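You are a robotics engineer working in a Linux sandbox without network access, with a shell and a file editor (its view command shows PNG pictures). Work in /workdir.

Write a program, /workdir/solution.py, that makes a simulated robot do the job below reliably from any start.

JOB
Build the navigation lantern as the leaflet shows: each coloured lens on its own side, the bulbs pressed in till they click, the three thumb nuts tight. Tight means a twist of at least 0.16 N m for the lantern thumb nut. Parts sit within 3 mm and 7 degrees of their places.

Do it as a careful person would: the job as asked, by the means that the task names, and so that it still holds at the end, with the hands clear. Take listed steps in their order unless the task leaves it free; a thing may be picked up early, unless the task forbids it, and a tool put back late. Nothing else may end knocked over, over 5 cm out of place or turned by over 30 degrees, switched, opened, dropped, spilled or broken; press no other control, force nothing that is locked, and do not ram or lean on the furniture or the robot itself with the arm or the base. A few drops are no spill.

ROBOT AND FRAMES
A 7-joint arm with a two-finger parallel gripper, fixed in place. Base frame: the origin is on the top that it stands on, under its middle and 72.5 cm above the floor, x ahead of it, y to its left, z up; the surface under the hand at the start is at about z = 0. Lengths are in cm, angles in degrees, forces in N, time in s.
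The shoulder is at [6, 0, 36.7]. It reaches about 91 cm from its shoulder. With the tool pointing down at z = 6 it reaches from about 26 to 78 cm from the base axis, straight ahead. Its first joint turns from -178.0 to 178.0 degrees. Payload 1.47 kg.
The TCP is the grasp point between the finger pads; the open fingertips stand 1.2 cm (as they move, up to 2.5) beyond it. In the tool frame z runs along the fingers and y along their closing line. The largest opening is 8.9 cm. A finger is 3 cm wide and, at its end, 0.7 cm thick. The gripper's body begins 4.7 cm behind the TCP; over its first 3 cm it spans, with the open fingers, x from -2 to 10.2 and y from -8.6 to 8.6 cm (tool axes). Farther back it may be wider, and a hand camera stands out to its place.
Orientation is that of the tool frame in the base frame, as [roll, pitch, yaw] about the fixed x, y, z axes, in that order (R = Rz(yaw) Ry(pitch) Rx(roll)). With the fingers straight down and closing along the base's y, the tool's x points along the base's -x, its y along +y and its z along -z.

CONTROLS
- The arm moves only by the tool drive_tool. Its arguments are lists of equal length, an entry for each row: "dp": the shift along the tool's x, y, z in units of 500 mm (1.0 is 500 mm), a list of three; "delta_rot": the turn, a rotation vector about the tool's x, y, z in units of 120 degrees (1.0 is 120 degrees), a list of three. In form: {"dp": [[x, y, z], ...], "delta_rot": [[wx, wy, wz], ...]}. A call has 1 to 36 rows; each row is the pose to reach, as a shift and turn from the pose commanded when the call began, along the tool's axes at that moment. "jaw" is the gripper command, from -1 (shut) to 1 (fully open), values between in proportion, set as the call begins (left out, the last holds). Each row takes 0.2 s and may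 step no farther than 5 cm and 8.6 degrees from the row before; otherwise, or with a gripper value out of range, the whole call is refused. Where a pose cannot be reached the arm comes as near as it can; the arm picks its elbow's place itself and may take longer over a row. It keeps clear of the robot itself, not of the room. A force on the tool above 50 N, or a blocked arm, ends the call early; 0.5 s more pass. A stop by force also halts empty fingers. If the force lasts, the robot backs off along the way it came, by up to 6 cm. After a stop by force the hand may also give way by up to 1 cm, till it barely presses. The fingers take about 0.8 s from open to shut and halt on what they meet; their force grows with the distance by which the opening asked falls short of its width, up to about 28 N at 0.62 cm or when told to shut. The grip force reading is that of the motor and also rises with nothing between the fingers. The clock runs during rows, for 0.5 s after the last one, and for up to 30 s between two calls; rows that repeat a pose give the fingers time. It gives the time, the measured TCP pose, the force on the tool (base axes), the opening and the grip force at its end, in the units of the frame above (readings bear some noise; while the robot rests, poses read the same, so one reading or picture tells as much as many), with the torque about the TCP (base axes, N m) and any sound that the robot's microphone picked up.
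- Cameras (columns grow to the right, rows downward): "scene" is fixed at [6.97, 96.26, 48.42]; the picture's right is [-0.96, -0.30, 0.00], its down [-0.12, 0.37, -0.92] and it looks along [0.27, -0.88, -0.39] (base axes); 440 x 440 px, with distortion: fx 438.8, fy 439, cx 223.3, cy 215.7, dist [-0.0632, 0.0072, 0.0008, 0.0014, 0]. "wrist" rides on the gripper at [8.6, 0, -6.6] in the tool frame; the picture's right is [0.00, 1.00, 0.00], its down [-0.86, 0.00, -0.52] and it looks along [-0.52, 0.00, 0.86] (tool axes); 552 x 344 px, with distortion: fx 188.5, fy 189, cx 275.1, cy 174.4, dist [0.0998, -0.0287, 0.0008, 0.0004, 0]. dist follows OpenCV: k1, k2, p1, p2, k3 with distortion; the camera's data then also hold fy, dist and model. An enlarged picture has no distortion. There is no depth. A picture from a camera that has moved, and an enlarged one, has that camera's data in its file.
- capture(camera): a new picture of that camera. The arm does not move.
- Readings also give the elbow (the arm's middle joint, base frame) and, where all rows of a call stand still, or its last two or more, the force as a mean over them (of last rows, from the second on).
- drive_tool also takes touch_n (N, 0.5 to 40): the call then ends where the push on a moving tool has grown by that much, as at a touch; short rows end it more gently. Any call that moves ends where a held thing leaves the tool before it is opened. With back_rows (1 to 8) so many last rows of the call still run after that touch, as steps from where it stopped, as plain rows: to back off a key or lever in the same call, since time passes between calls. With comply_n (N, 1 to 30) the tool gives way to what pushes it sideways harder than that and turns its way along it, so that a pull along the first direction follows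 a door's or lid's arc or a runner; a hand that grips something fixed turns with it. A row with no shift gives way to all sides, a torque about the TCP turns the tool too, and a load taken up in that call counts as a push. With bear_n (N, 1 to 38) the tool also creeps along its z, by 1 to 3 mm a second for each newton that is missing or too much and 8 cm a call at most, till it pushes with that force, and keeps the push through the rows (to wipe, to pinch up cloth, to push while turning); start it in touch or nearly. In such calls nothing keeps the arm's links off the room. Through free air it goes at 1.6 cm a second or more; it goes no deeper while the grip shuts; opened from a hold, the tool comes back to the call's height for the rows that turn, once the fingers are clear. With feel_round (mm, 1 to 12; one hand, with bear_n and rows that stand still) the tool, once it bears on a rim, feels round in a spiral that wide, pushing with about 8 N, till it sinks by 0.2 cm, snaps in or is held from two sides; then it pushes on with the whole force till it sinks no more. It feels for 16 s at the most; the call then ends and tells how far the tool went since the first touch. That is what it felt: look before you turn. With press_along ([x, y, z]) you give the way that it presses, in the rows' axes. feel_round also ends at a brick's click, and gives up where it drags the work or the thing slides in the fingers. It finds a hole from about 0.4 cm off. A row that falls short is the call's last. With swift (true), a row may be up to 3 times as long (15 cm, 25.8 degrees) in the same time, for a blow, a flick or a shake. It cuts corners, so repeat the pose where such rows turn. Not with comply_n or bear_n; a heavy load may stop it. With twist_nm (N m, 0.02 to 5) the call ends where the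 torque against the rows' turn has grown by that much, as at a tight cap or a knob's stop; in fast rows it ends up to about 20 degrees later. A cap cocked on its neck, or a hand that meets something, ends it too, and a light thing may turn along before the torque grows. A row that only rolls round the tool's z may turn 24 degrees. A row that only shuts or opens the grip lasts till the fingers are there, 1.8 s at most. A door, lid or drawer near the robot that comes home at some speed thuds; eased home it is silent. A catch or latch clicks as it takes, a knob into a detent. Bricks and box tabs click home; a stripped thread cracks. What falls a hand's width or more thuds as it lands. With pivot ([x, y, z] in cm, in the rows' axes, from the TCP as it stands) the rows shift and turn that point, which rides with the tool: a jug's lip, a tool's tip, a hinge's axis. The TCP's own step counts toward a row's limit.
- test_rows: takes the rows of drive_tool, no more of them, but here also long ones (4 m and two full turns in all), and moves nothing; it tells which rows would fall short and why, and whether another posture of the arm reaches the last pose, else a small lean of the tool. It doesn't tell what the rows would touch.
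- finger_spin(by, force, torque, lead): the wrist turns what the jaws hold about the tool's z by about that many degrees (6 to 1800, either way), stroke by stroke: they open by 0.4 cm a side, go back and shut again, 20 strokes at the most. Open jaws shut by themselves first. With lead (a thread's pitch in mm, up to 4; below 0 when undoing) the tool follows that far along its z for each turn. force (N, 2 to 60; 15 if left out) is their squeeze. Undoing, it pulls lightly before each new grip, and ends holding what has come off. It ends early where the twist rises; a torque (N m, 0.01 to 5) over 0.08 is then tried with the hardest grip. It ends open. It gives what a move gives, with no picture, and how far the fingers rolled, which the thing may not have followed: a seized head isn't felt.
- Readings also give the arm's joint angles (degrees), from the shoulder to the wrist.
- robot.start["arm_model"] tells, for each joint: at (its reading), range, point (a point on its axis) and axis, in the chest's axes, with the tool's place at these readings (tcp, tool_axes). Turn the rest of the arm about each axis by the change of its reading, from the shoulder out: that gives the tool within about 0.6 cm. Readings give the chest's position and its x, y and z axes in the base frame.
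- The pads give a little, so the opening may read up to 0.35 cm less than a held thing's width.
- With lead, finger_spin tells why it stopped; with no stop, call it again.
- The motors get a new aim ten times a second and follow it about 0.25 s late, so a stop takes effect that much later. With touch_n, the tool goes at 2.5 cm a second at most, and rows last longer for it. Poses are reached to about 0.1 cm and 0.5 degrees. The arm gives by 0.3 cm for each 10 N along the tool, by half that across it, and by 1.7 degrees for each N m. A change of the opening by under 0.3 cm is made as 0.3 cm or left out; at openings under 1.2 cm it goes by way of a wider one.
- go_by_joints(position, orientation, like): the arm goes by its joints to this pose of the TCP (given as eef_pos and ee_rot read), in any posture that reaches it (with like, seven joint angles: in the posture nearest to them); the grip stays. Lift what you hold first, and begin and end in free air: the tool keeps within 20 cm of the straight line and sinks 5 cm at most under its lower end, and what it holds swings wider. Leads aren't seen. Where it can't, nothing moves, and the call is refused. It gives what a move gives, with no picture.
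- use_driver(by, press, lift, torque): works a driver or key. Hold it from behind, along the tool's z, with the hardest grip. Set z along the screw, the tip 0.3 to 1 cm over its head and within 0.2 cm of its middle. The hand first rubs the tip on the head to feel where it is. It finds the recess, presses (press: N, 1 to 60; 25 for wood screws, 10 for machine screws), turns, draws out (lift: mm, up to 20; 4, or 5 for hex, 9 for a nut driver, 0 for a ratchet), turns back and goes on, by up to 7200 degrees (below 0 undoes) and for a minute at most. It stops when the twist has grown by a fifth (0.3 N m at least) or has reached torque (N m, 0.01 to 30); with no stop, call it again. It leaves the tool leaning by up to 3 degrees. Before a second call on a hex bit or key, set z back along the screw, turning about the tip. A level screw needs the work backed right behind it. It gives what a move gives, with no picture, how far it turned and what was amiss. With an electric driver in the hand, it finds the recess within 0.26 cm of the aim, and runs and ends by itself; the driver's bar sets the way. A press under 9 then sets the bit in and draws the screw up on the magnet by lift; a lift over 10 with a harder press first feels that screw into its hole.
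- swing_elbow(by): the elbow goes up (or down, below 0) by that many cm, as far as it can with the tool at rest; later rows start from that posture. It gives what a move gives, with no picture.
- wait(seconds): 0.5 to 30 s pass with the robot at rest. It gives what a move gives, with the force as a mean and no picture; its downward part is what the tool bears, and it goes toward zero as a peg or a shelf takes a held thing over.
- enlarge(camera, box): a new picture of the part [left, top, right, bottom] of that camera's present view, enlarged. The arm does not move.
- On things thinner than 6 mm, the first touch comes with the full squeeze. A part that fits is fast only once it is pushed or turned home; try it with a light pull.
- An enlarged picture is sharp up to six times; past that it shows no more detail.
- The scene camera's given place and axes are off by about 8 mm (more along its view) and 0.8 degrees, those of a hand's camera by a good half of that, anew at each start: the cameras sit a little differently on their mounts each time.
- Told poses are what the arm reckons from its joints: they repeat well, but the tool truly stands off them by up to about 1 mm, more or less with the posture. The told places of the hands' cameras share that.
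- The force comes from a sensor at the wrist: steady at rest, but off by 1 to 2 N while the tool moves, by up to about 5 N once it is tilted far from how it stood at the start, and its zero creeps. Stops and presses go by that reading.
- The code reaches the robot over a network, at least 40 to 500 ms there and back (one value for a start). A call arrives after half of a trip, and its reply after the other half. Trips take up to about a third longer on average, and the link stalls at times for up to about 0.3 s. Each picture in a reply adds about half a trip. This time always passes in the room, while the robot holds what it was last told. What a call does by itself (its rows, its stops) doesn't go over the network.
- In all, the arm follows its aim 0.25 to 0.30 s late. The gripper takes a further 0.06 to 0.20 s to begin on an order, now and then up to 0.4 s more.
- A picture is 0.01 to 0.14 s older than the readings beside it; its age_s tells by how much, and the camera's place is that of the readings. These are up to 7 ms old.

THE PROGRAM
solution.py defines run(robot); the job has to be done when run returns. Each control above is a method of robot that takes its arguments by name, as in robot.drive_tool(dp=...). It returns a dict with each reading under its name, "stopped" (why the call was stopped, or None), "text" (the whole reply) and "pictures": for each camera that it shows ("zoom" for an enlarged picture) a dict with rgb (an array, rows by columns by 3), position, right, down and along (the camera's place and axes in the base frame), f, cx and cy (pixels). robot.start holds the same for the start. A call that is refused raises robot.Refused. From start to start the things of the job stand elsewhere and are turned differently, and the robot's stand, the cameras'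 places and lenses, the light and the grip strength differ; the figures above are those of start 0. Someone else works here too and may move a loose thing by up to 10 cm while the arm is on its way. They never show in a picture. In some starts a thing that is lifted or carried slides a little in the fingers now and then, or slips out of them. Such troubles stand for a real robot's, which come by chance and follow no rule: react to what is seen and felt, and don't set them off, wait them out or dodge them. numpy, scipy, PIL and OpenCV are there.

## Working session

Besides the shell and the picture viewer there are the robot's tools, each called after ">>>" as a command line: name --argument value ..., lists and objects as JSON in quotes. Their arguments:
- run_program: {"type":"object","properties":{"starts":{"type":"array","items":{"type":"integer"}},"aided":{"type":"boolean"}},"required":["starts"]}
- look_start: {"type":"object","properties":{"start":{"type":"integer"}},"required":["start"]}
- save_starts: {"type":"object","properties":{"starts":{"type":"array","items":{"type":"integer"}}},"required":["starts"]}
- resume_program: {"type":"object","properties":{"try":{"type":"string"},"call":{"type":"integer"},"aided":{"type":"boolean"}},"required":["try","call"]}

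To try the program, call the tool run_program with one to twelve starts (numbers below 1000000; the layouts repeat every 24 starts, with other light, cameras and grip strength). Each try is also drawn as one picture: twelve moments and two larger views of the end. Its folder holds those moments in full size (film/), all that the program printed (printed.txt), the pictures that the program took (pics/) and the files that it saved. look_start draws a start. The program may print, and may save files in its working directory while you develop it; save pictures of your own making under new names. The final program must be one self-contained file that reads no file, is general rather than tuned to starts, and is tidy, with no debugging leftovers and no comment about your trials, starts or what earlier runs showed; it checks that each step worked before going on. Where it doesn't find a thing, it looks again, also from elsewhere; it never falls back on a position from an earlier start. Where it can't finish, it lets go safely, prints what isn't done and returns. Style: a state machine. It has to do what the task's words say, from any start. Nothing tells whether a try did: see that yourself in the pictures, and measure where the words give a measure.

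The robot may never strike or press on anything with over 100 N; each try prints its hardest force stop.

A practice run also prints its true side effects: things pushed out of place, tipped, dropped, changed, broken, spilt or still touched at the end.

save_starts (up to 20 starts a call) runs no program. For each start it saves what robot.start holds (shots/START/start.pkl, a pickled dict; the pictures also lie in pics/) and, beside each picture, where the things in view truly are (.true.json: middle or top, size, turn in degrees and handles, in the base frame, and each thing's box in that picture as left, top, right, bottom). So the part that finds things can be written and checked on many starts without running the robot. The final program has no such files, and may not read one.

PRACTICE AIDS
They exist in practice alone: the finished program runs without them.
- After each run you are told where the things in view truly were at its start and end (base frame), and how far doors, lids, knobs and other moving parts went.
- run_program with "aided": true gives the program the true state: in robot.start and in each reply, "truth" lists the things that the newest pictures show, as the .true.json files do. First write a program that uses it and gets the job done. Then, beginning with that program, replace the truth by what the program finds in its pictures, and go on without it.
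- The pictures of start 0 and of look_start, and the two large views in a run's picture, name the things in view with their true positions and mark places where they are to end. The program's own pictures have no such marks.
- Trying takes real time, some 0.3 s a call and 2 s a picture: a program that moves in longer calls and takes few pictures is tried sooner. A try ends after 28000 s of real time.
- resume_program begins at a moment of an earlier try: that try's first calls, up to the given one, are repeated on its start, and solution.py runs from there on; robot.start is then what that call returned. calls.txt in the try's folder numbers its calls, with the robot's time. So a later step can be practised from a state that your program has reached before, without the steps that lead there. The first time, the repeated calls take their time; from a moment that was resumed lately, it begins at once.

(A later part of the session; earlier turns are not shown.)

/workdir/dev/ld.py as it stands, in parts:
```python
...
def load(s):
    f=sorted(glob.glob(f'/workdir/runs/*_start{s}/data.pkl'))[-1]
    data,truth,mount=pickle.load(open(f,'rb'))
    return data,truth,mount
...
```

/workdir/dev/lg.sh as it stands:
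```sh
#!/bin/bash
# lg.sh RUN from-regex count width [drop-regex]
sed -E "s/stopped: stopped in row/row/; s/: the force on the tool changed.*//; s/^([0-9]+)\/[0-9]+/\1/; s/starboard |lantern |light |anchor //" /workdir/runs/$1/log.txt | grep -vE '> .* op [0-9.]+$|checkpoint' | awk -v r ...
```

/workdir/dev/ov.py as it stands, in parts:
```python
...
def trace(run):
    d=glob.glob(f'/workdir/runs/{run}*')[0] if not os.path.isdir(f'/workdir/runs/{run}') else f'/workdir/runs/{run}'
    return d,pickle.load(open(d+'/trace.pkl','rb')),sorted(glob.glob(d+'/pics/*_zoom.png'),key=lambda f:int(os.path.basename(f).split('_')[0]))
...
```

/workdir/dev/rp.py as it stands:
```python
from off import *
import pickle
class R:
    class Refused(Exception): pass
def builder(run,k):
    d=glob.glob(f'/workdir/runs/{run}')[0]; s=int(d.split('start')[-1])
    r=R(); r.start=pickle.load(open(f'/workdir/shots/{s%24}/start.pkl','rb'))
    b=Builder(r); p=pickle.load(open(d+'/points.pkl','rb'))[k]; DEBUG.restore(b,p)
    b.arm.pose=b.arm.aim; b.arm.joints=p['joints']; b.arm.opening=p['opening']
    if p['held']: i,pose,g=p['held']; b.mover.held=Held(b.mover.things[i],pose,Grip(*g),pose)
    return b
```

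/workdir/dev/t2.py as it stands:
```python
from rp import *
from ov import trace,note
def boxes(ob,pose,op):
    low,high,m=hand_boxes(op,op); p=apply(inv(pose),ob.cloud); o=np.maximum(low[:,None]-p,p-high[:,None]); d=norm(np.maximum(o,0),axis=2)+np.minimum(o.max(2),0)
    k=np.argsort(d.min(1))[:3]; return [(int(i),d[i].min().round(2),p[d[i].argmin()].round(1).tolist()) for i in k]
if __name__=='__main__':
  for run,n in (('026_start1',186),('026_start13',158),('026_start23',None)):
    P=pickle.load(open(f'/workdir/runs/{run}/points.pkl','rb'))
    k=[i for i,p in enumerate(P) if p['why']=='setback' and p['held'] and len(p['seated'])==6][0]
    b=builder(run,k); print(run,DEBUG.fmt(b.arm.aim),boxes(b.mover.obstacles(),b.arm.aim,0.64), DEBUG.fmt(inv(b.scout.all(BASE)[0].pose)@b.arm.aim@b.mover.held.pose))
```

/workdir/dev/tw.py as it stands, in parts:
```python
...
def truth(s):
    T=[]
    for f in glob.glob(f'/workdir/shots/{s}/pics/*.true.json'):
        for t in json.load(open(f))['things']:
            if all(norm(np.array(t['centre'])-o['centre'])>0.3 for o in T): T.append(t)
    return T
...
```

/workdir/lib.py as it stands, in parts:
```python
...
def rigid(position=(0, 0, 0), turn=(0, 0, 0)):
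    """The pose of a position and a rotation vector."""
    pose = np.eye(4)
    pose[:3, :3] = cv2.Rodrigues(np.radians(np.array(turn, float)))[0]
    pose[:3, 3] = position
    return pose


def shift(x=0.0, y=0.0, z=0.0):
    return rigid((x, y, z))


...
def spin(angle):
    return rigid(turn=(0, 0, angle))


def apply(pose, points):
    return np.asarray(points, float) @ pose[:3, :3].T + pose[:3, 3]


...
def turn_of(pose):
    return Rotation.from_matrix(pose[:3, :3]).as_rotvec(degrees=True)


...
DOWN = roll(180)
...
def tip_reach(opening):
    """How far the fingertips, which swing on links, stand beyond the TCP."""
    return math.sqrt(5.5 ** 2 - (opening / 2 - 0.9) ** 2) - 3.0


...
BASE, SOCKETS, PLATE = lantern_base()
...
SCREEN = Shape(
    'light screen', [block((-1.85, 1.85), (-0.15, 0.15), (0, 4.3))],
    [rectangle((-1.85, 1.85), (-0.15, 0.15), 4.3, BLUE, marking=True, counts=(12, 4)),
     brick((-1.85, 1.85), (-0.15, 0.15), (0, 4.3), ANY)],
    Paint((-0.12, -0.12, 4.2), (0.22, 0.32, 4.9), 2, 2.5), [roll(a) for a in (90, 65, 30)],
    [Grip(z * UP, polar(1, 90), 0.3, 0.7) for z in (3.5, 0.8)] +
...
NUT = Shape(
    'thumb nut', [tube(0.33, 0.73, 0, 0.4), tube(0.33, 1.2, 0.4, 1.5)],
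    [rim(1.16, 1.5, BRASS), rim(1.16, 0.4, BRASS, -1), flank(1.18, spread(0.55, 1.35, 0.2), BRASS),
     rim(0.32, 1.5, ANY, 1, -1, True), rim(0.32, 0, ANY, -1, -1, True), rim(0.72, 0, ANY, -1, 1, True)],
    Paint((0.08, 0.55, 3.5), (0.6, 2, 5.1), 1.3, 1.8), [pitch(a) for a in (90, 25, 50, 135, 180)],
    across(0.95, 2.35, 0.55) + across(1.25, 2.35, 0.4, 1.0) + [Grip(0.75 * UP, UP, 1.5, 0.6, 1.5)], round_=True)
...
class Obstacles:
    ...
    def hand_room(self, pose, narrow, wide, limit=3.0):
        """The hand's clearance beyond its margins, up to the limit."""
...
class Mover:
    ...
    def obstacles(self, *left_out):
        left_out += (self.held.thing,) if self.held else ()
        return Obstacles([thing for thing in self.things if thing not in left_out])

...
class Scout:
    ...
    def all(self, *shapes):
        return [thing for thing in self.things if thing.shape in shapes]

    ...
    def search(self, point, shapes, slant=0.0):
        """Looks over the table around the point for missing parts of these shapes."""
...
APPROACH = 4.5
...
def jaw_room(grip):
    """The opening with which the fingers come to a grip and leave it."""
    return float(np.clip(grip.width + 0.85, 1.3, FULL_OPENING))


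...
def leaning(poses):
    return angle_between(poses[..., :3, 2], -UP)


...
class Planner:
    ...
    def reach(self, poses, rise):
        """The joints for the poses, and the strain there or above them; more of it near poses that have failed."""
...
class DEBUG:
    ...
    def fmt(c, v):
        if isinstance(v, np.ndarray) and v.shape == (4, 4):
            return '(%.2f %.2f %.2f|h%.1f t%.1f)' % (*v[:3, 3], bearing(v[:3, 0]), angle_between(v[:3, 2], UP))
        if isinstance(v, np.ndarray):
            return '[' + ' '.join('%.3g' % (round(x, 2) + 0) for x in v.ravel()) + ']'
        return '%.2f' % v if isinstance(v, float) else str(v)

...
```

```bash
cd /workdir; cat src/f_fit.py; cat dev/tw.py | head -20
```

```text
# ---------------------------------------------------------------------------------------------------------- seeing

Outline = namedtuple('Outline', 'points pixels normals tints scale facing')


def outline(edges, pose, picture, obstacles=None):
    """The edges that the picture should show: own points, pixels, outward normals, tints, pixels per cm.

    With them comes the number of edges that face the camera, whether they show or not.
    """
    points, face, side = apply(pose, edges[:, :3]), edges[:, 3:6] @ pose[:3, :3].T, edges[:, 6:9] @ pose[:3, :3].T
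    view, marking = unit(picture.eye - points), edges[:, 12] > 0
    facing, siding = (face * view).sum(1), (side * view).sum(1)
    turned = np.flatnonzero(np.where(marking, facing > 0.25, facing * siding < 0))
    keep = turned[picture.shows(points[turned])]
    if obstacles and len(keep):
        keep = keep[~obstacles.hides(points[keep], picture.eye)]
    points, face, side = points[keep], face[keep], side[keep]
    pixels, depth = picture.project(points)
    normals = unit(picture.project(points + 0.01 * unit(np.cross(face, side)))[0] - pixels)[:, ::-1] * [1, -1]
    outward = picture.project(points + 0.01 * (side + face * ~marking[keep, None]))[0] - pixels
    normals *= np.sign((normals * outward).sum(1))[:, None]
    return Outline(edges[keep, :3], pixels, normals, edges[keep, 9:12], picture.f / depth, len(turned))


def contrast(steps, tints):
    """How much the tint drops in steps of colour (edges x samples x 3); for the tint ANY, how large they are."""
    return np.where(tints.any(1)[:, None], np.einsum('nkc,nc->nk', steps, tints), norm(steps, axis=2) * 0.6)


def crossings(picture, seen, reach):
    """Colour steps across each edge, within the reach: their offsets in pixels, and strengths from 0 to 1."""
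    stride = np.maximum(reach * seen.scale / 16, 0.7)[:, None]
    offsets = np.arange(-19, 20) * stride
    pixels = seen.pixels[:, None] + offsets[..., None] * seen.normals[:, None]
    along = seen.normals[:, None, ::-1] * [1.5, -1.5]
    colours = sum(picture.sample(pixels + k * along) for k in (-1, 0, 1)) / 3
    steps = contrast(-6 * gaussian_filter1d(colours, 1.5, axis=1, order=1, mode='nearest'), seen.tints)
    before, at, after = steps[:, :-2], steps[:, 1:-1], steps[:, 2:]
    peak = (at > before) & (at >= after) & (at > 0)
    fine = np.where(peak, (before - after) / np.minimum(2 * (before - 2 * at + after), -1e-9), 0)
    return offsets[:, 1:-1] + fine * stride, peak * at ** 2 / (at ** 2 + 0.15 ** 2)


def support(shape, pose, pictures, obstacles=None):
    """The share of the shape's edges that the pictures bear out."""
    shares, needed = [], 1 if shape.grips else len(shape.edges) / 2
    for picture in pictures:
        seen = outline(shape.edges, pose, picture, obstacles)
        needed = max(needed, seen.facing * (0.25 if obstacles else 0.8))
        if len(seen.points):
            offsets, strengths = crossings(picture, seen, 0.0)
            width = np.maximum(0.06 * seen.scale, 1.2)[:, None]
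            shares += list((strengths * np.exp(-0.5 * (offsets / width) ** 2)).max(1))
    return float(np.sum(shares) / max(len(shares), needed))


def fit(shape, pose, pictures, slack, reach=0.4, frame=None, obstacles=None, camera_slack=(0,) * 6):
    """The pose that lays the shape's edges best on those in the pictures.

    The slack tells how far the pose may be off, along and about the axes of the frame (by default the room's axes
    at the shape's middle). With a camera slack, the camera's correction is fitted as well.
    """
    frame = rigid(apply(pose, shape.middle)) if frame is None else frame
    camera, slack = pictures[0].camera, np.concatenate([slack, camera_slack])
    free, own, correction = np.flatnonzero(slack), inv(frame) @ pose, camera.correction

    def poses(change):
        return frame @ rigid(change[:3], change[3:6]) @ own, correction @ rigid(change[6:9], change[9:])

    def shifts(change):
        at, corrected = poses(change)
        return np.concatenate([((picture.project(apply(at, seen.points), picture.told @ corrected)[0] - seen.pixels)
                                * seen.normals).sum(1) for picture, seen in views])

    change = np.zeros(12)
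    for width in np.geomspace(reach, 0.04, 2 + max(0, round(2 * math.log(reach / 0.04)))):
        views = [(picture, outline(shape.edges, pose, picture, obstacles)) for picture in pictures]
        views = [(picture, seen) for picture, seen in views if len(seen.points)]
        if not views:
            break
        offsets, strengths = map(np.concatenate, zip(*[crossings(*view, 2.5 * width) for view in views]))
        scale = np.concatenate([seen.scale for _, seen in views])
        slope = np.stack([shifts(change + 0.01 * np.eye(12)[i]) * 100 for i in free], 1)
        spread_px, step = np.maximum(width * scale, 1.0)[:, None], np.zeros(len(free))
        for _ in range(4):
            belief = strengths * np.exp(-0.5 * ((offsets - (slope @ step)[:, None]) / spread_px) ** 2)
            belief /= belief.sum(1, keepdims=True) + 0.1
            weight = 1 / (np.maximum(0.05 * scale, 1.0) ** 2 + spread_px[:, 0] ** 2)
            step = np.linalg.solve(
                slope.T @ (slope * (weight * belief.sum(1))[:, None]) + np.diag(slack[free] ** -2.0),
                slope.T @ (weight * (belief * offsets).sum(1)) - change[free] / slack[free] ** 2)
        change[free] += step
        pose, camera.correction = poses(change)
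    return pose


def scan(shape, poses, picture, grain, span):
    """Slides each pose over a level grid, span to either side; gives (score, pose) at the best place of each."""
    ticks = np.arange(-round(span / grain), round(span / grain) + 1) * grain
    grid = np.stack([*np.meshgrid(ticks, ticks), np.zeros((len(ticks),) * 2)], -1).reshape(-1, 3)
    found, blurred = [], None
    for pose in poses:
        seen = outline(shape.edges, pose, picture)
        if len(seen.points) < max(10, 0.4 * seen.facing):
            continue
        some = np.linspace(0, len(seen.points) - 1, min(len(seen.points), 90)).astype(int)
        width = max(0.75 * grain * seen.scale.mean(), 1.0)
        blurred = cv2.GaussianBlur(picture.log, None, 0.5 * width) if blurred is None else blurred
        pixels = picture.project(apply(pose, seen.points[some])[:, None] + grid)[0]
        across = width * seen.normals[some, None]
        steps = contrast(picture.sample(pixels - across, blurred) - picture.sample(pixels + across, blurred),
                         seen.tints[some])
        scores = (steps / (abs(steps) + 0.3)).mean(0)
        found.append((scores.max(), rigid(grid[scores.argmax()]) @ pose))
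    return sorted(found, key=lambda item: -item[0])


def patches(shape, picture, known, height=None):
    """Where the picture shows patches of the shape's paint and size beside the known things: (weight, spot)."""
    paint, cell = shape.paint, min(shape.paint.size / 5, 0.5)
    red, green, blue = cv2.split(cv2.GaussianBlur(picture.log, None, 0.7))
    painted = cv2.inRange(cv2.merge([red - green, green - blue, green]), paint.low, paint.high)
    for cloud in [STAND] + [thing.cloud for thing in known]:
        pixels, depth = picture.project(cloud[::3])
        if depth.min() > 1:
            cv2.fillConvexPoly(painted, cv2.convexHull(pixels.round().astype(np.int32)), 0)
    corners = np.clip(picture.on_level(picture.size * CORNERS[:4, 1:], 0.0), *WORKSPACE)
    xs, ys = [np.arange(low, high + cell, cell) for low, high in zip(corners.min(0)[:2], corners.max(0))]
    spots = np.stack(np.broadcast_arrays(xs, ys[:, None], height or paint.height), -1)
    seen = cv2.remap(painted, picture.project(spots)[0].astype(np.float32), None, cv2.INTER_LINEAR) / np.float32(255)
    size = paint.size / cell
    heap = cv2.GaussianBlur(seen, None, 0.6 * size, borderType=cv2.BORDER_CONSTANT)
    heap -= 0.7 * cv2.GaussianBlur(seen, None, 1.5 * size, borderType=cv2.BORDER_CONSTANT)
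    tops = (heap == cv2.dilate(heap, np.ones((int(size) * 2 + 1,) * 2))) & (heap > 0.06)
    return [patch for patch, shown in zip(zip(heap[tops], spots[tops]), picture.shows(spots[tops])) if shown]


def locate(shape, spot, pictures, obstacles, span=None):
    """The likeliest pose of the shape near the spot, whichever way it lies, and the support for it.

    A part lies on the floor of the obstacles; without them, at the spot's height.
    """
    grain, scenery = max(0.2, shape.radius / 22), not shape.grips
    step = math.degrees(1.6 * grain / shape.radius)
    tried = []
    for rest in shape.rests:
        level = obstacles.floor(spot) if obstacles else spot[2] - np.ptp(apply(rest, shape.cloud)[:, 2]) / 2
        foot = spot * [1, 1, 0] + (0 if scenery else level) * UP
        angles = [0] if shape.round and abs(rest[2, 2]) > 0.99 else np.arange(0, 360, step)
        poses, limit = [shape.lying(spin(angle) @ rest, foot) for angle in angles], len(tried) + 4
        for _, pose in scan(shape, poses, pictures[0], grain, span or 0.6 + 0.4 * shape.radius):
            if len(tried) < limit and all(unlikeness(shape, pose, other) > 4 * grain for other in tried[limit - 4:]):
                tried.append(pose)
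    slack = (2, 2, 0.05, 0, 0, 5) if scenery else (1, 1, 1, 15, 15, 15) if len(pictures) > 1 else (1, 1, 0.4, 6, 6, 10)
    poses = [fit(shape, pose, pictures, slack, 2.5 * grain) for pose in tried]
    return max([(support(shape, pose, pictures), pose) for pose in poses], key=lambda item: item[0], default=(0, None))


def unlikeness(shape, a, b):
    """How far the shape's farthest point lies from where it would be in the other pose."""
    ends = np.outer([shape.cloud[:, 2].min(), shape.cloud[:, 2].max()], UP) if shape.round else shape.cloud[::23]
    return min(norm(apply(a @ turn, ends) - apply(b, ends), axis=1).max() for turn in shape.alike)
from off import *
import pickle,json
def truth(s):
    T=[]
    for f in glob.glob(f'/workdir/shots/{s}/pics/*.true.json'):
        for t in json.load(open(f))['things']:
            if all(norm(np.array(t['centre'])-o['centre'])>0.3 for o in T): T.append(t)
    return T
if __name__=='__main__':
  for s in STARTS:
    scen=pickle.load(open(f'/workdir/dev/scenery{s}.pkl','rb')); scen=list(scen.values()) if isinstance(scen,dict) else scen
    scen=[p[1] if isinstance(p,tuple) else p for p in scen]; T=truth(s); parts=pickle.load(open(f'parts{s}.pkl','rb'))
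    b=[t for t in T if t['name']=='lantern base'][0]; sc=[t for t in T if 'screen' in t['name']]
    top=[t for t in T if 'top' in t['name']][0]
    print(s,'base dyaw %.0f'%((bearing(scen[0][:3,0])-b['yaw'])%360),'pb dyaw %.0f'%((bearing(scen[2][:3,0])-sc[0]['yaw'])%360),*[DEBUG.fmt(inv(scen[2])@p) for p in scen[:2]+scen[3:4]], apply(inv(scen[3]),top['centre']).round(1),
      [round((bearing(p[:3,0])-t['yaw'])%360) for n,p in parts for t in T if 'lens' in n and 'round' not in n and n==t['name']])
  print([t for t in truth(8) if t['tilt']>5])
```

```bash
cd /workdir/dev; cat ov.py | head -30; cat > t11.py <<'E'
from tw import *
from ov import trace
import sys
for d in sorted(glob.glob('/workdir/runs/027_start*')):
    s=int(d.split('start')[-1]); T=truth(s); tr=pickle.load(open(d+'/trace.pkl','rb'))
    out=[]; corr=None
    for label,name,pose,pics,c in tr:
        if label=='calibrated': 
            corr=c; b=[t for t in T if t['name']=='lantern base'][0]; be=(pose[:3,3]-b['centre'])[:2]
        if name=='light screen' and label in('inspect','last look') and pose is not None:
            m=apply(pose,SCREEN.middle); t=min([t for t in T if 'screen' in t['name']],key=lambda t:norm(m-t['centre'])); e=m-t['centre']
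            if norm(e)<0.6: out.append((label,e,pics[0][4]))
    print(s,'corr',corr[:3,3].round(2),turn_of(corr).round(2),'base',be.round(2))
    for a,b in zip(out,out[1:]):
        if b[0]=='last look': R=b[2][:3,:3].T; print('    insp',(R@a[1]).round(2),'last',(R@b[1]).round(2),'lean',round(leaning(b[2])))
E
OMP_NUM_THREADS=1 python t11.py
```

```text
"""ov.py RUN notes... : overlays; add r for raw"""
import sys; sys.path.insert(0,'/workdir/dev')
from off import *
import json
BY={v.name:v for v in list(globals().values()) if isinstance(v,Shape)}
def trace(run):
    d=glob.glob(f'/workdir/runs/{run}*')[0] if not os.path.isdir(f'/workdir/runs/{run}') else f'/workdir/runs/{run}'
    return d,pickle.load(open(d+'/trace.pkl','rb')),sorted(glob.glob(d+'/pics/*_zoom.png'),key=lambda f:int(os.path.basename(f).split('_')[0]))
def note(tr,k):
    d,t,files=tr; label,name,pose,pics,corr=t[k][:5]; cam=Cam(); cam.correction=corr; out=[]
    for n,told,f,c,tool,op in pics:
        rgb=cv2.imread(files[n])[...,::-1].copy()
        p=Picture(dict(rgb=rgb,f=f,cx=c[0],cy=c[1],position=told[:3,3],right=told[:3,0],down=told[:3,1],along=told[:3,2]),cam,tool,op); p.rgb=rgb; out.append(p)
    return label,BY[name],pose,out
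if __name__=='__main__':
    tr=trace(sys.argv[1]); ims=[]
    for a in sys.argv[2:]:
        label,shape,pose,pics=note(tr,int(a.rstrip('r')))
        for p in pics[:2]:
            im=draw(p,[(shape,pose)] if pose is not None and 'r' not in a else [],1)
            if pose is not None and 'r' not in a:
                for x,y in outline(shape.edges,pose,p).pixels: cv2.circle(im,(int(round(x*8)),int(round(y*8))),9,(255,0,255),-1,cv2.LINE_AA,3)
            h,w=im.shape[:2]; im=im[:, max(0,(w-h)//2-20):(w+h)//2+20]
            im=cv2.resize(im,(round(im.shape[1]*330/h),330),interpolation=cv2.INTER_AREA); c=np.zeros((330,370,3),np.uint8); c[:,:min(370,im.shape[1])]=im[:,:370]
            cv2.putText(c,f'{a} {label}',(3,14),0,0.5,(255,255,0),1,cv2.LINE_AA); ims.append(c)
    cols=min(4,len(ims))
    while len(ims)%cols: ims.append(0*ims[0])
    cv2.imwrite('/workdir/pics/v.png',np.vstack([np.hstack(ims[i:i+cols]) for i in range(0,len(ims),cols)])[...,::-1])
10 corr [ 0.06 -0.05  0.68] [ 0.4  -0.27  0.15] base [ 0.07 -0.06]
    insp [ 0.07 -0.14  0.05] last [ 0.06 -0.11  0.06] lean 10
    insp [ 0.05 -0.15  0.05] last [ 0.04 -0.16  0.06] lean 10
    insp [ 0.04 -0.17  0.08] last [ 0.05 -0.12  0.08] lean 10
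11 corr [0.34 0.11 0.69] [ 0.01  0.15 -0.09] base [ 0.09 -0.01]
    insp [-0.01 -0.06 -0.01] last [-0.02 -0.03 -0.  ] lean 10
    insp [-0.   -0.03  0.05] last [-0.08 -0.04  0.07] lean 10
    insp [-0.01 -0.07  0.19] last [-0.12 -0.02  0.2 ] lean 10
12 corr [ 0.12  0.45 -1.79] [ 0.33  0.11 -0.19] base [-0.07 -0.06]
    insp [ 0.03  0.06 -0.03] last [-0.    0.02 -0.02] lean 10
    insp [0.02 0.08 0.03] last [0.   0.04 0.04] lean 10
    insp [0.11 0.07 0.04] last [0.02 0.03 0.06] lean 10
13 corr [-0.01  0.05  0.77] [-0.01 -0.07  0.05] base [0.01 0.08]
    insp [-0.09 -0.02  0.13] last [-0.13  0.    0.13] lean 10
    insp [-0.09  0.01  0.11] last [-0.11 -0.02  0.12] lean 10
    insp [-0.09  0.    0.14] last [-0.1  -0.03  0.14] lean 10
14 corr [-0.23 -0.02  0.6 ] [0.18 0.03 0.14] base [ 0.03 -0.02]
    insp [-0.02 -0.05  0.  ] last [-0.01 -0.07  0.  ] lean 10
    insp [ 0.05 -0.03  0.09] last [-0.03 -0.06  0.1 ] lean 10
    insp [ 0.04 -0.03  0.1 ] last [-0.03 -0.04  0.12] lean 10
16 corr [0.35 0.03 0.04] [-0.19 -0.47 -0.61] base [0.13 0.03]
    insp [-0.04 -0.15  0.1 ] last [-0.07 -0.12  0.11] lean 10
    insp [-0.05 -0.1   0.06] last [-0.04 -0.13  0.07] lean 10
    insp [-0.02 -0.12  0.05] last [-0.05 -0.13  0.05] lean 10
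2 corr [-0.2  -0.78  0.98] [-0.15  0.1  -0.19] base [-0.01 -0.12]
    insp [ 0.11 -0.02  0.12] last [0.07 0.01 0.13] lean 10
    insp [ 0.14 -0.    0.11] last [ 0.07 -0.02  0.12] lean 10
    insp [0.11 0.03 0.15] last [ 0.05 -0.    0.17] lean 20
    insp [0.26 0.01 0.06] last [ 0.25 -0.01  0.06] lean 10
20 corr [ 0.1   0.09 -0.29] [0.13 0.04 0.11] base [0.16 0.01]
    insp [ 0.02 -0.15 -0.03] last [ 0.   -0.14 -0.02] lean 10
    insp [ 0.04 -0.13  0.  ] last [ 0.   -0.16  0.01] lean 10
    insp [ 0.05 -0.16  0.03] last [-0.03 -0.17  0.05] lean 10
23 corr [-0.15  0.06  0.47] [-0.28 -0.43  0.58] base [-0.14  0.02]
    insp [0.1  0.08 0.16] last [-0.06  0.13  0.19] lean 10
    insp [0.03 0.17 0.08] last [0.02 0.19 0.09] lean 10
    insp [0.14 0.3  0.23] last [-0.01  0.28  0.24] lean 10
3 corr [ 0.08 -0.45  0.1 ] [-0.07  0.04  0.06] base [ 0.1  -0.08]
    insp [ 0.16 -0.06  0.11] last [ 0.03 -0.04  0.13] lean 10
    insp [-0.14  0.05  0.13] last [-0.28  0.13  0.12] lean 0
    insp [ 0.16  0.17 -0.  ] last [0.17 0.06 0.02] lean 30
7 corr [-0.12 -0.18  0.02] [ 0.51 -0.66  0.19] base [ 0.04 -0.05]
    insp [ 0.02 -0.05  0.05] last [ 0.03 -0.06  0.05] lean 10
    insp [ 0.02 -0.05  0.05] last [-0.02 -0.06  0.06] lean 10
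    insp [0.07 0.11 0.09] last [-0.05  0.1   0.12] lean 11
8 corr [-0.11  0.5  -0.59] [-0.2   0.09 -0.39] base [-0.    0.07]
    insp [ 0.16 -0.04 -0.01] last [ 0.17 -0.02 -0.01] lean 10
    insp [ 0.18 -0.06 -0.05] last [ 0.18 -0.04 -0.04] lean 30
```

```bash
cd /workdir/dev; OMP_NUM_THREADS=1 python ov.py 027_start3 73 74 75 76 78 83 84; grep -h -B0 'lower to -0.15 with 7' ../runs/027_start*/log.txt | awk '{print $8}' | sort -n | tr '\n' ' '
```

```text
-0.10 -0.10 -0.08 -0.08 -0.08 -0.07 -0.06 -0.06 -0.06 -0.06 -0.05 -0.05 -0.04 -0.04 -0.04 -0.04 -0.04 -0.04 -0.03 -0.03 -0.03 -0.02 -0.02 -0.02 -0.02 -0.02 -0.01 -0.01 -0.01 -0.01 -0.01 -0.01 -0.01 -0.01 -0.01 -0.01 -0.01                                                                                         0.00 0.00 0.01 0.01 0.01 0.02 0.02 0.02 0.02 0.03 0.03 0.03 0.03 0.04 0.04 0.04 0.04 0.04 0.05 0.05 0.05 0.06 0.06 0.06 0.06 0.06 0.07 0.07 0.07 0.07 0.08 0.09 0.09 0.10 0.10 0.12 0.12 0.13 0.13 0.14 0.16 0.17 0.19 0.20 0.27 0.27 0.31 0.31 0.41 0.43 0.52 0.56 
```

View /workdir/pics/v.png

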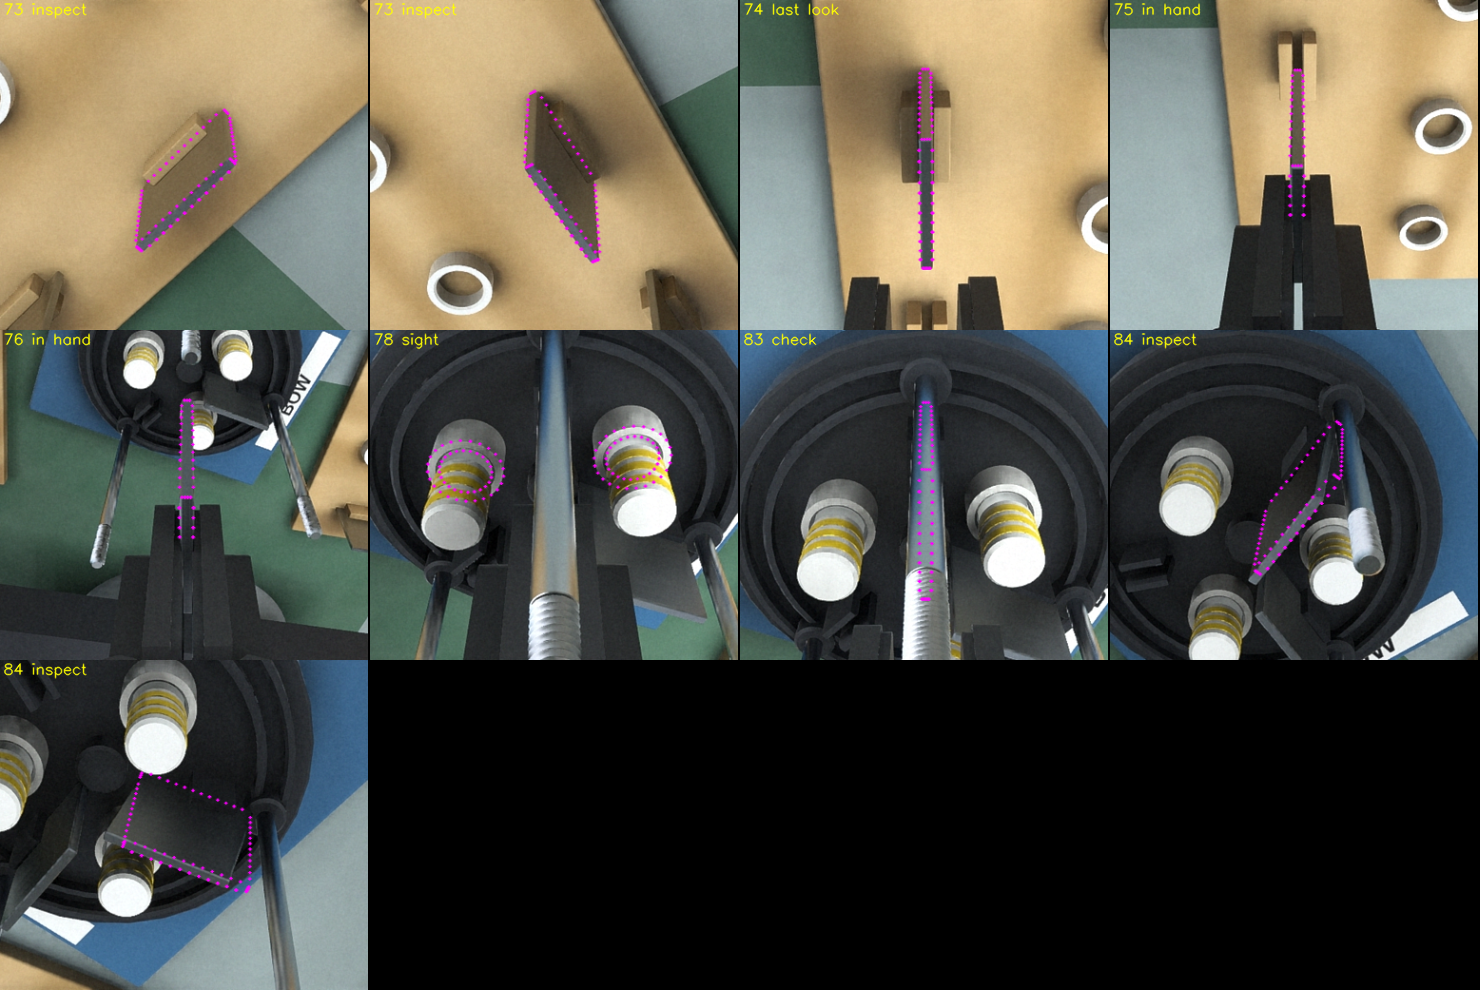

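```bash
cd /workdir/dev; cat > t12.py <<'E'
import glob,re,collections,sys
D=collections.defaultdict(list)
for d in sorted(glob.glob(f'/workdir/runs/{sys.argv[1]}_start*')):
    n=None; seq=[]; last=None
    for l in open(d+'/log.txt'):
        m=re.search(r'== (\w+) (\d+)',l)
        if m:
            if last is not None: seq.append(last); last=None
            if m[1] not in('SEAT','CARRY','RECOVER') and seq: D[n].append(d.split('start')[1]+':'+'>'.join(seq)); seq=[]
            st=m[1]; n=int(m[2])
        m=re.search(r'lower to (\S+) with (\d+) at (\S+)',l)
        if m and st=='SEAT': last=m[3]
for n in sorted(D): print(n,' '.join(D[n]))
E
python t12.py 027
```

```text
0 10:0.10 11:0.08 12:-0.06 13:0.01 14:0.01 16:0.02 2:0.01 20:0.09 23:0.17 3:-0.10 7:-0.05 8:-0.01
1 10:0.98>0.95>-0.01 11:0.08 12:-0.03 13:-0.00 14:0.06 16:0.02 2:-0.06 20:0.03 23:0.08 3:-0.12 7:0.08 8:0.15
2 10:0.05 11:0.09 12:0.01 13:-0.04 14:0.05 16:0.02 2:-0.01 20:-0.02 23:0.12 3:-0.02 7:0.02 8:0.83>0.81>-0.25
3 10:-0.06 11:0.06 12:-0.05 13:-0.01 14:0.04 16:-0.10 2:-0.05 20:0.06 23:-0.03 3:-0.08 7:-0.01 8:0.05
4 10:-0.08 11:-0.10 12:-0.04 13:-0.01 14:-0.01 16:-0.04 2:0.01 20:-0.04 23:-0.02 3:0.56>0.52>0.41 3:1.16>1.15>-0.03 7:-0.07
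5 10:-0.08 11:0.31 12:-0.01 13:0.02 14:-0.06 16:0.14 2:-0.06 2:-0.06 20:-0.01 23:0.31 7:0.09
6 10:-0.03 11:-0.01 12:0.04 13:0.47>-0.04 16:1.29>0.27 2:0.74>0.27 20:0.07 23:0.08 7:0.47>0.00
7 10:0.05 11:0.07 12:-0.01 13:0.07 16:0.10 2:0.04 20:0.19 23:0.12 7:0.17
8 10:0.54>0.13 11:0.49>0.54>0.58>0.64>0.52>0.13 12:0.03 13:0.50>0.12 16:0.09 2:0.73>0.75>0.73>0.72>0.74>0.70>0.72>0.20 20:-0.02 23:0.90>0.42>0.87>0.89>0.81>0.90>0.89>0.83>0.94>0.92>0.81>0.87>0.87 23:0.59>0.16 7:0.10
9 10:-0.02 11:-0.01 12:-0.04 13:0.00 16:0.02 2:-0.04 20:6.97>7.09>0.43 23:0.06 7:-0.02
10 10:-0.08 12:-0.05 13:-0.00 16:0.03 2:-0.11 20:0.07 23:0.02 7:0.03
11 10:0.02 12:0.04 13:0.06 16:0.07 2:0.34>0.01 20:0.05 23:0.04 7:0.03
12 10:-0.01 12:-0.02 13:0.03 16:0.03 2:-0.01 20:0.02 23:0.06 7:0.01
13 10:0.80>0.84>-0.07 12:0.05 13:0.90>0.87>0.01 16:0.91>0.92>-0.02 2:0.01 20:0.09 23:1.16>0.17 7:0.86>0.96>0.87>0.83>0.03
14 10:0.82>0.99>-0.03 12:0.83>0.77 13:0.91>0.92>-0.01 16:-0.00 2:0.90>0.89>0.42 20:0.05 23:0.03 7:-0.02
15 10:-0.04 12:0.81>0.76 13:0.94>0.87>0.88>0.87>0.93>0.01 16:0.02 2:-0.02 20:-0.00 23:-0.07 7:-0.04
```

```bash
cd /workdir; dev/lg.sh 027_start11 '^6[5-9][0-9] ' 40 200; cd dev; cat > t13.py <<'E'
from rp import *
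from t2 import boxes
P=pickle.load(open(f'/workdir/runs/027_start2/points.pkl','rb'))
b=builder('027_start2',len(P)-1); pl=b.planner; grip=NUT.grips[0]
for nut in b.scout.all(NUT):
    nut.pose=rigid(nut.pose[:3,3]); print(DEBUG.fmt(nut.pose))
    grasps = np.array([shift(z=grip.point[2] - grip.depth + tip_reach(grip.width)) @ spin(h) @ DOWN for h in range(0, 360, 15)])
    ob=b.mover.obstacles(nut,*b.scout.all(BASE)); j,s=pl.reach(nut.pose@grasps,APPROACH)
    print(j[0].round(), s.round(1)); print(np.array([ob.hand_room(p,grip.width,jaw_room(grip)) for p in nut.pose@grasps]).round(1))
E
OMP_NUM_THREADS=1 python t13.py; grep -A3 -m2 'finger_spin' ../runs/027_start7/calls.txt | cut -c1-300
```

```text
652 #157 inspect bulb (26.50 -50.26 3.13|h-66.5 t153.5) 0.60 [0.6 0.12]
657 #158 inspect bulb (26.59 -49.83 2.79|h175.6 t167.0) 0.64 [0.64 0.28]
657 == PICK 10
676 #159 last look bulb (26.76 -49.85 2.78|h-77.8 t167.0) 0.48 [0.16 -0.01 0]
678    > [26.8 -49.5 3.44] F [-0.5 -0.7 -0.1] op 2.75 row 2
678 SETBACK the fingers did not get down to the bulb
678 == RECOVER 10
681 == CHOOSE 10
686 #160 inspect bulb (26.62 -49.94 2.59|h-75.4 t156.7) 0.54 [0.27 0.54]
686 == PICK 10
701 #161 last look bulb (26.53 -50.02 2.59|h-73.1 t156.7) 0.68 [-0.09 -0.08 0]
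705 closed 2.23 2.08 lean 0.99
707 == CARRY 10
710    > [26.4 -49.7 19] F [0.1 -0.5 -0.6] op 0.49 row 3: the held thing left the tool; the stopped in row 3: the held thing left the tool; the commande
710 SETBACK the arm was stopped on its way
710 == RECOVER 10
713 == CHOOSE 10
715 #162 examine bulb (27.19 -66.06 1.01|h4.5 t12.4) 0.59
715 #163 examine bulb (27.05 -60.00 1.05|h3.5 t4.2) 0.61
715 #164 examine bulb (26.95 -54.01 1.09|h-2.1 t2.3) 0.62
715 #165 examine bulb (26.95 -48.46 0.95|h-1.6 t4.2) 0.53
724 #166 inspect bulb (26.57 -54.45 2.86|h-109.5 t144.6) 0.24 [0.24 0.23]
729 #167 inspect bulb (27.17 -60.16 -0.58|h-53.5 t12.6) 0.43 [0.43 0.1]
735 #168 inspect bulb (28.09 -66.50 2.78|h-1.6 t151.9) 0.41 [0.41 0.09]
742 #169 inspect bulb (26.86 -49.22 2.79|h-38.1 t132.9) 0.25 [0.25 0.18]
745 #170 examine bulb (26.12 -65.72 4.18|h-177.7 t156.6) 0.53
745 #171 examine bulb (26.84 -60.20 1.09|h0.7 t20.2) 0.53
745 #172 examine bulb (25.43 -54.91 4.66|h174.6 t155.8) 0.56
745 #173 examine bulb (25.52 -49.43 4.32|h175.4 t151.0) 0.57
745 #174 examine bulb (64.05 -79.45 1.85|h145.4 t109.6) 0.57
745 #175 examine bulb (58.69 -78.10 1.91|h165.4 t103.5) 0.61
745 #176 examine bulb (45.23 -69.61 1.21|h149.0 t60.2) 0.25
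745 #177 examine bulb (45.09 -69.63 1.28|h142.9 t65.1) 0.14
745 #178 examine bulb (47.77 -54.35 1.20|h178.8 t61.4) 0.24
745 #179 examine bulb (44.97 -63.94 2.88|h130.6 t107.1) 0.11
745 #180 examine bulb (46.92 -62.77 1.49|h122.7 t68.5) 0.11
763 #181 inspect bulb (60.25 -77.50 0.74|h-3.5 t18.2) 0.04 [0.04 0]
770 #182 inspect bulb (27.06 -48.50 2.45|h171.9 t161.4) 0.32 [0.32 0.12]
777 SETBACK no place to look from
777 == RECOVER 10
(25.18 6.69 13.99|h0.0 t0.0)
[ 19. -43.   0. 181.   0.  42.  19.] [inf inf inf inf inf inf inf inf inf inf inf inf inf inf inf inf inf inf inf inf inf inf inf inf]
[0.9 0.9 0.9 0.9 0.9 0.9 0.9 0.9 0.9 0.9 0.9 0.9 0.9 0.9 0.9 0.9 0.9 0.9 0.9 0.9 0.9 0.9 0.9 0.9]
(32.83 1.98 14.02|h0.0 t0.0)
[  4. -22.   0. 168.   0.  34.   4.] [0.  0.  0.1 0.1 0.1 0.2 0.2 0.3 0.3 0.3 0.4 1.  inf 1.4 0.7 0.3 0.3 0.3 0.2 0.2 0.2 0.1 0.1 0. ]
[0.9 0.9 0.9 0.9 0.9 0.9 0.9 0.9 0.9 0.9 0.9 0.9 0.9 0.9 0.9 0.9 0.9 0.9 0.9 0.9 0.9 0.9 0.9 0.9]
(32.43 11.97 14.01|h0.0 t0.0)
[ 24. -17.   0. 164.   0.  33.  24.] [0.1 0.  0.  0.1 0.1 0.1 0.2 0.2 0.2 0.3 0.3 0.4 0.8 1.4 inf 0.9 0.4 0.3 0.3 0.2 0.2 0.2 0.1 0.1]
[0.9 0.9 0.9 0.9 0.9 0.9 0.9 0.9 0.9 0.9 0.9 0.9 0.9 0.9 0.9 0.9 0.9 0.9 0.9 0.9 0.9 0.9 0.9 0.9]
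689 1186.4 s finger_spin
690 1245.1 s finger_spin
691 1246.4 s drive_tool
692 1248.2 s drive_tool
693 1248.3 s enlarge
```

```bash
cd /workdir; grep -E 'bulb' runs/027_start11/log.txt | grep -E 'examine|inspect|SETB' | head -32 | cut -c1-120; cd dev; OMP_NUM_THREADS=1 python ov.py 027_start11 157 159 160 161; python - <<'E'
from tw import *
for t in truth(11):
    print(t['name'],t['centre'],t.get('tilt'),t.get('size'))
E
```

```text
64/181 #16 examine bulb (26.54 -66.94 1.55|h-13.2 t2.7) 0.61
64/186 #17 examine bulb (26.71 -61.46 1.02|h-0.4 t3.1) 0.87
64/190 #18 examine bulb (26.69 -55.61 0.82|h0.1 t3.4) 0.85
64/192 #19 examine bulb (26.85 -50.13 4.32|h178.8 t169.0) 0.50
64/196 #20 examine bulb (27.76 -70.14 1.63|h31.9 t85.2) 0.88
97/301 #34 inspect bulb (26.64 -67.34 2.71|h175.8 t164.5) 0.43 [0.43 0.14]
104/314 #35 inspect bulb (26.50 -55.60 0.97|h1.0 t2.2) 0.85 [0.85 0.85]
150/403 #43 inspect bulb (26.51 -61.57 0.92|h4.5 t1.4) 0.83 [0.82 0.83]
191/476 #51 inspect bulb (27.65 -70.02 1.63|h-10.9 t86.8) 0.82 [0.82 0.82]
232/554 #55 inspect bulb (40.37 -15.56 0.96|h163.6 t0.7) 0.80 [0.8 0.79]
614/1232 #147 examine bulb (26.44 -67.02 1.17|h-2.5 t4.4) 0.63
614/1233 #148 examine bulb (26.65 -61.48 0.78|h1.7 t2.2) 0.53
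614/1235 #149 examine bulb (26.52 -55.65 0.79|h-1.3 t4.8) 0.53
614/1236 #150 examine bulb (26.67 -50.06 1.06|h2.6 t3.6) 0.59
620/1241 #151 inspect bulb (27.05 -68.40 -0.61|h9.4 t22.0) 0.28 [0.28 0.17]
626/1248 #152 inspect bulb (26.11 -50.02 2.58|h156.4 t138.4) 0.27 [0.27 0.1]
633/1256 #153 inspect bulb (26.85 -62.24 2.94|h-51.3 t149.7) 0.54 [0.54 0.21]
639/1263 #154 inspect bulb (26.09 -55.45 -0.63|h31.6 t12.8) 0.36 [0.23 0.36]
646/1274 #155 examine bulb (27.58 -55.26 4.36|h175.3 t167.8) 0.55
646/1275 #156 examine bulb (27.01 -49.38 0.81|h-0.4 t7.5) 0.56
652/1281 #157 inspect bulb (26.50 -50.26 3.13|h-66.5 t153.5) 0.60 [0.6 0.12]
657/1288 #158 inspect bulb (26.59 -49.83 2.79|h175.6 t167.0) 0.64 [0.64 0.28]
678/1338 SETBACK the fingers did not get down to the bulb
686/1349 #160 inspect bulb (26.62 -49.94 2.59|h-75.4 t156.7) 0.54 [0.27 0.54]
715/1408 #162 examine bulb (27.19 -66.06 1.01|h4.5 t12.4) 0.59
715/1409 #163 examine bulb (27.05 -60.00 1.05|h3.5 t4.2) 0.61
715/1410 #164 examine bulb (26.95 -54.01 1.09|h-2.1 t2.3) 0.62
715/1411 #165 examine bulb (26.95 -48.46 0.95|h-1.6 t4.2) 0.53
724/1418 #166 inspect bulb (26.57 -54.45 2.86|h-109.5 t144.6) 0.24 [0.24 0.23]
729/1423 #167 inspect bulb (27.17 -60.16 -0.58|h-53.5 t12.6) 0.43 [0.43 0.1]
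735/1429 #168 inspect bulb (28.09 -66.50 2.78|h-1.6 t151.9) 0.41 [0.41 0.09]
742/1437 #169 inspect bulb (26.86 -49.22 2.79|h-38.1 t132.9) 0.25 [0.25 0.18]
lantern base [29.2, -35.3, 7.5] 0 [16.0, 17.0, 15.0]
red port lens [20.5, -15.7, 3.2] 0 [8.2, 2.1, 4.5]
light screen [20.5, -50.5, 3.1] 0 [3.7, 0.3, 4.3]
white stern lens [36.0, -16.0, 3.2] 0 [9.6, 2.9, 4.5]
light screen [20.5, -58.5, 3.1] 0 [3.7, 0.3, 4.3]
green starboard lens [20.6, -2.2, 3.2] 0 [8.2, 2.1, 4.5]
light screen [20.5, -66.5, 3.1] 0 [3.7, 0.3, 4.3]
middle deck [38.3, -53.2, 2.6] 0 [13.2, 13.0, 1.9]
round anchor lens [44.1, -23.0, 2.8] 13 [5.6, 5.6, 4.5]
lantern top [36.4, 3.3, 2.8] 14 [13.2, 13.0, 2.5]
lantern bulb [56.0, -65.4, 0.8] 90 [1.6, 1.6, 3.6]
lantern bulb [26.5, -55.5, 2.7] 0 [1.6, 1.6, 3.6]
lantern bulb [26.5, -61.5, 2.7] 0 [1.6, 1.6, 3.6]
lantern bulb [29.1, -69.0, 1.7] 90 [1.6, 1.6, 3.6]
lantern thumb nut [32.5, -64.5, 1.7] 0 [2.4, 2.4, 1.5]
lantern thumb nut [36.9, -65.0, 1.7] 0 [2.4, 2.4, 1.5]
```

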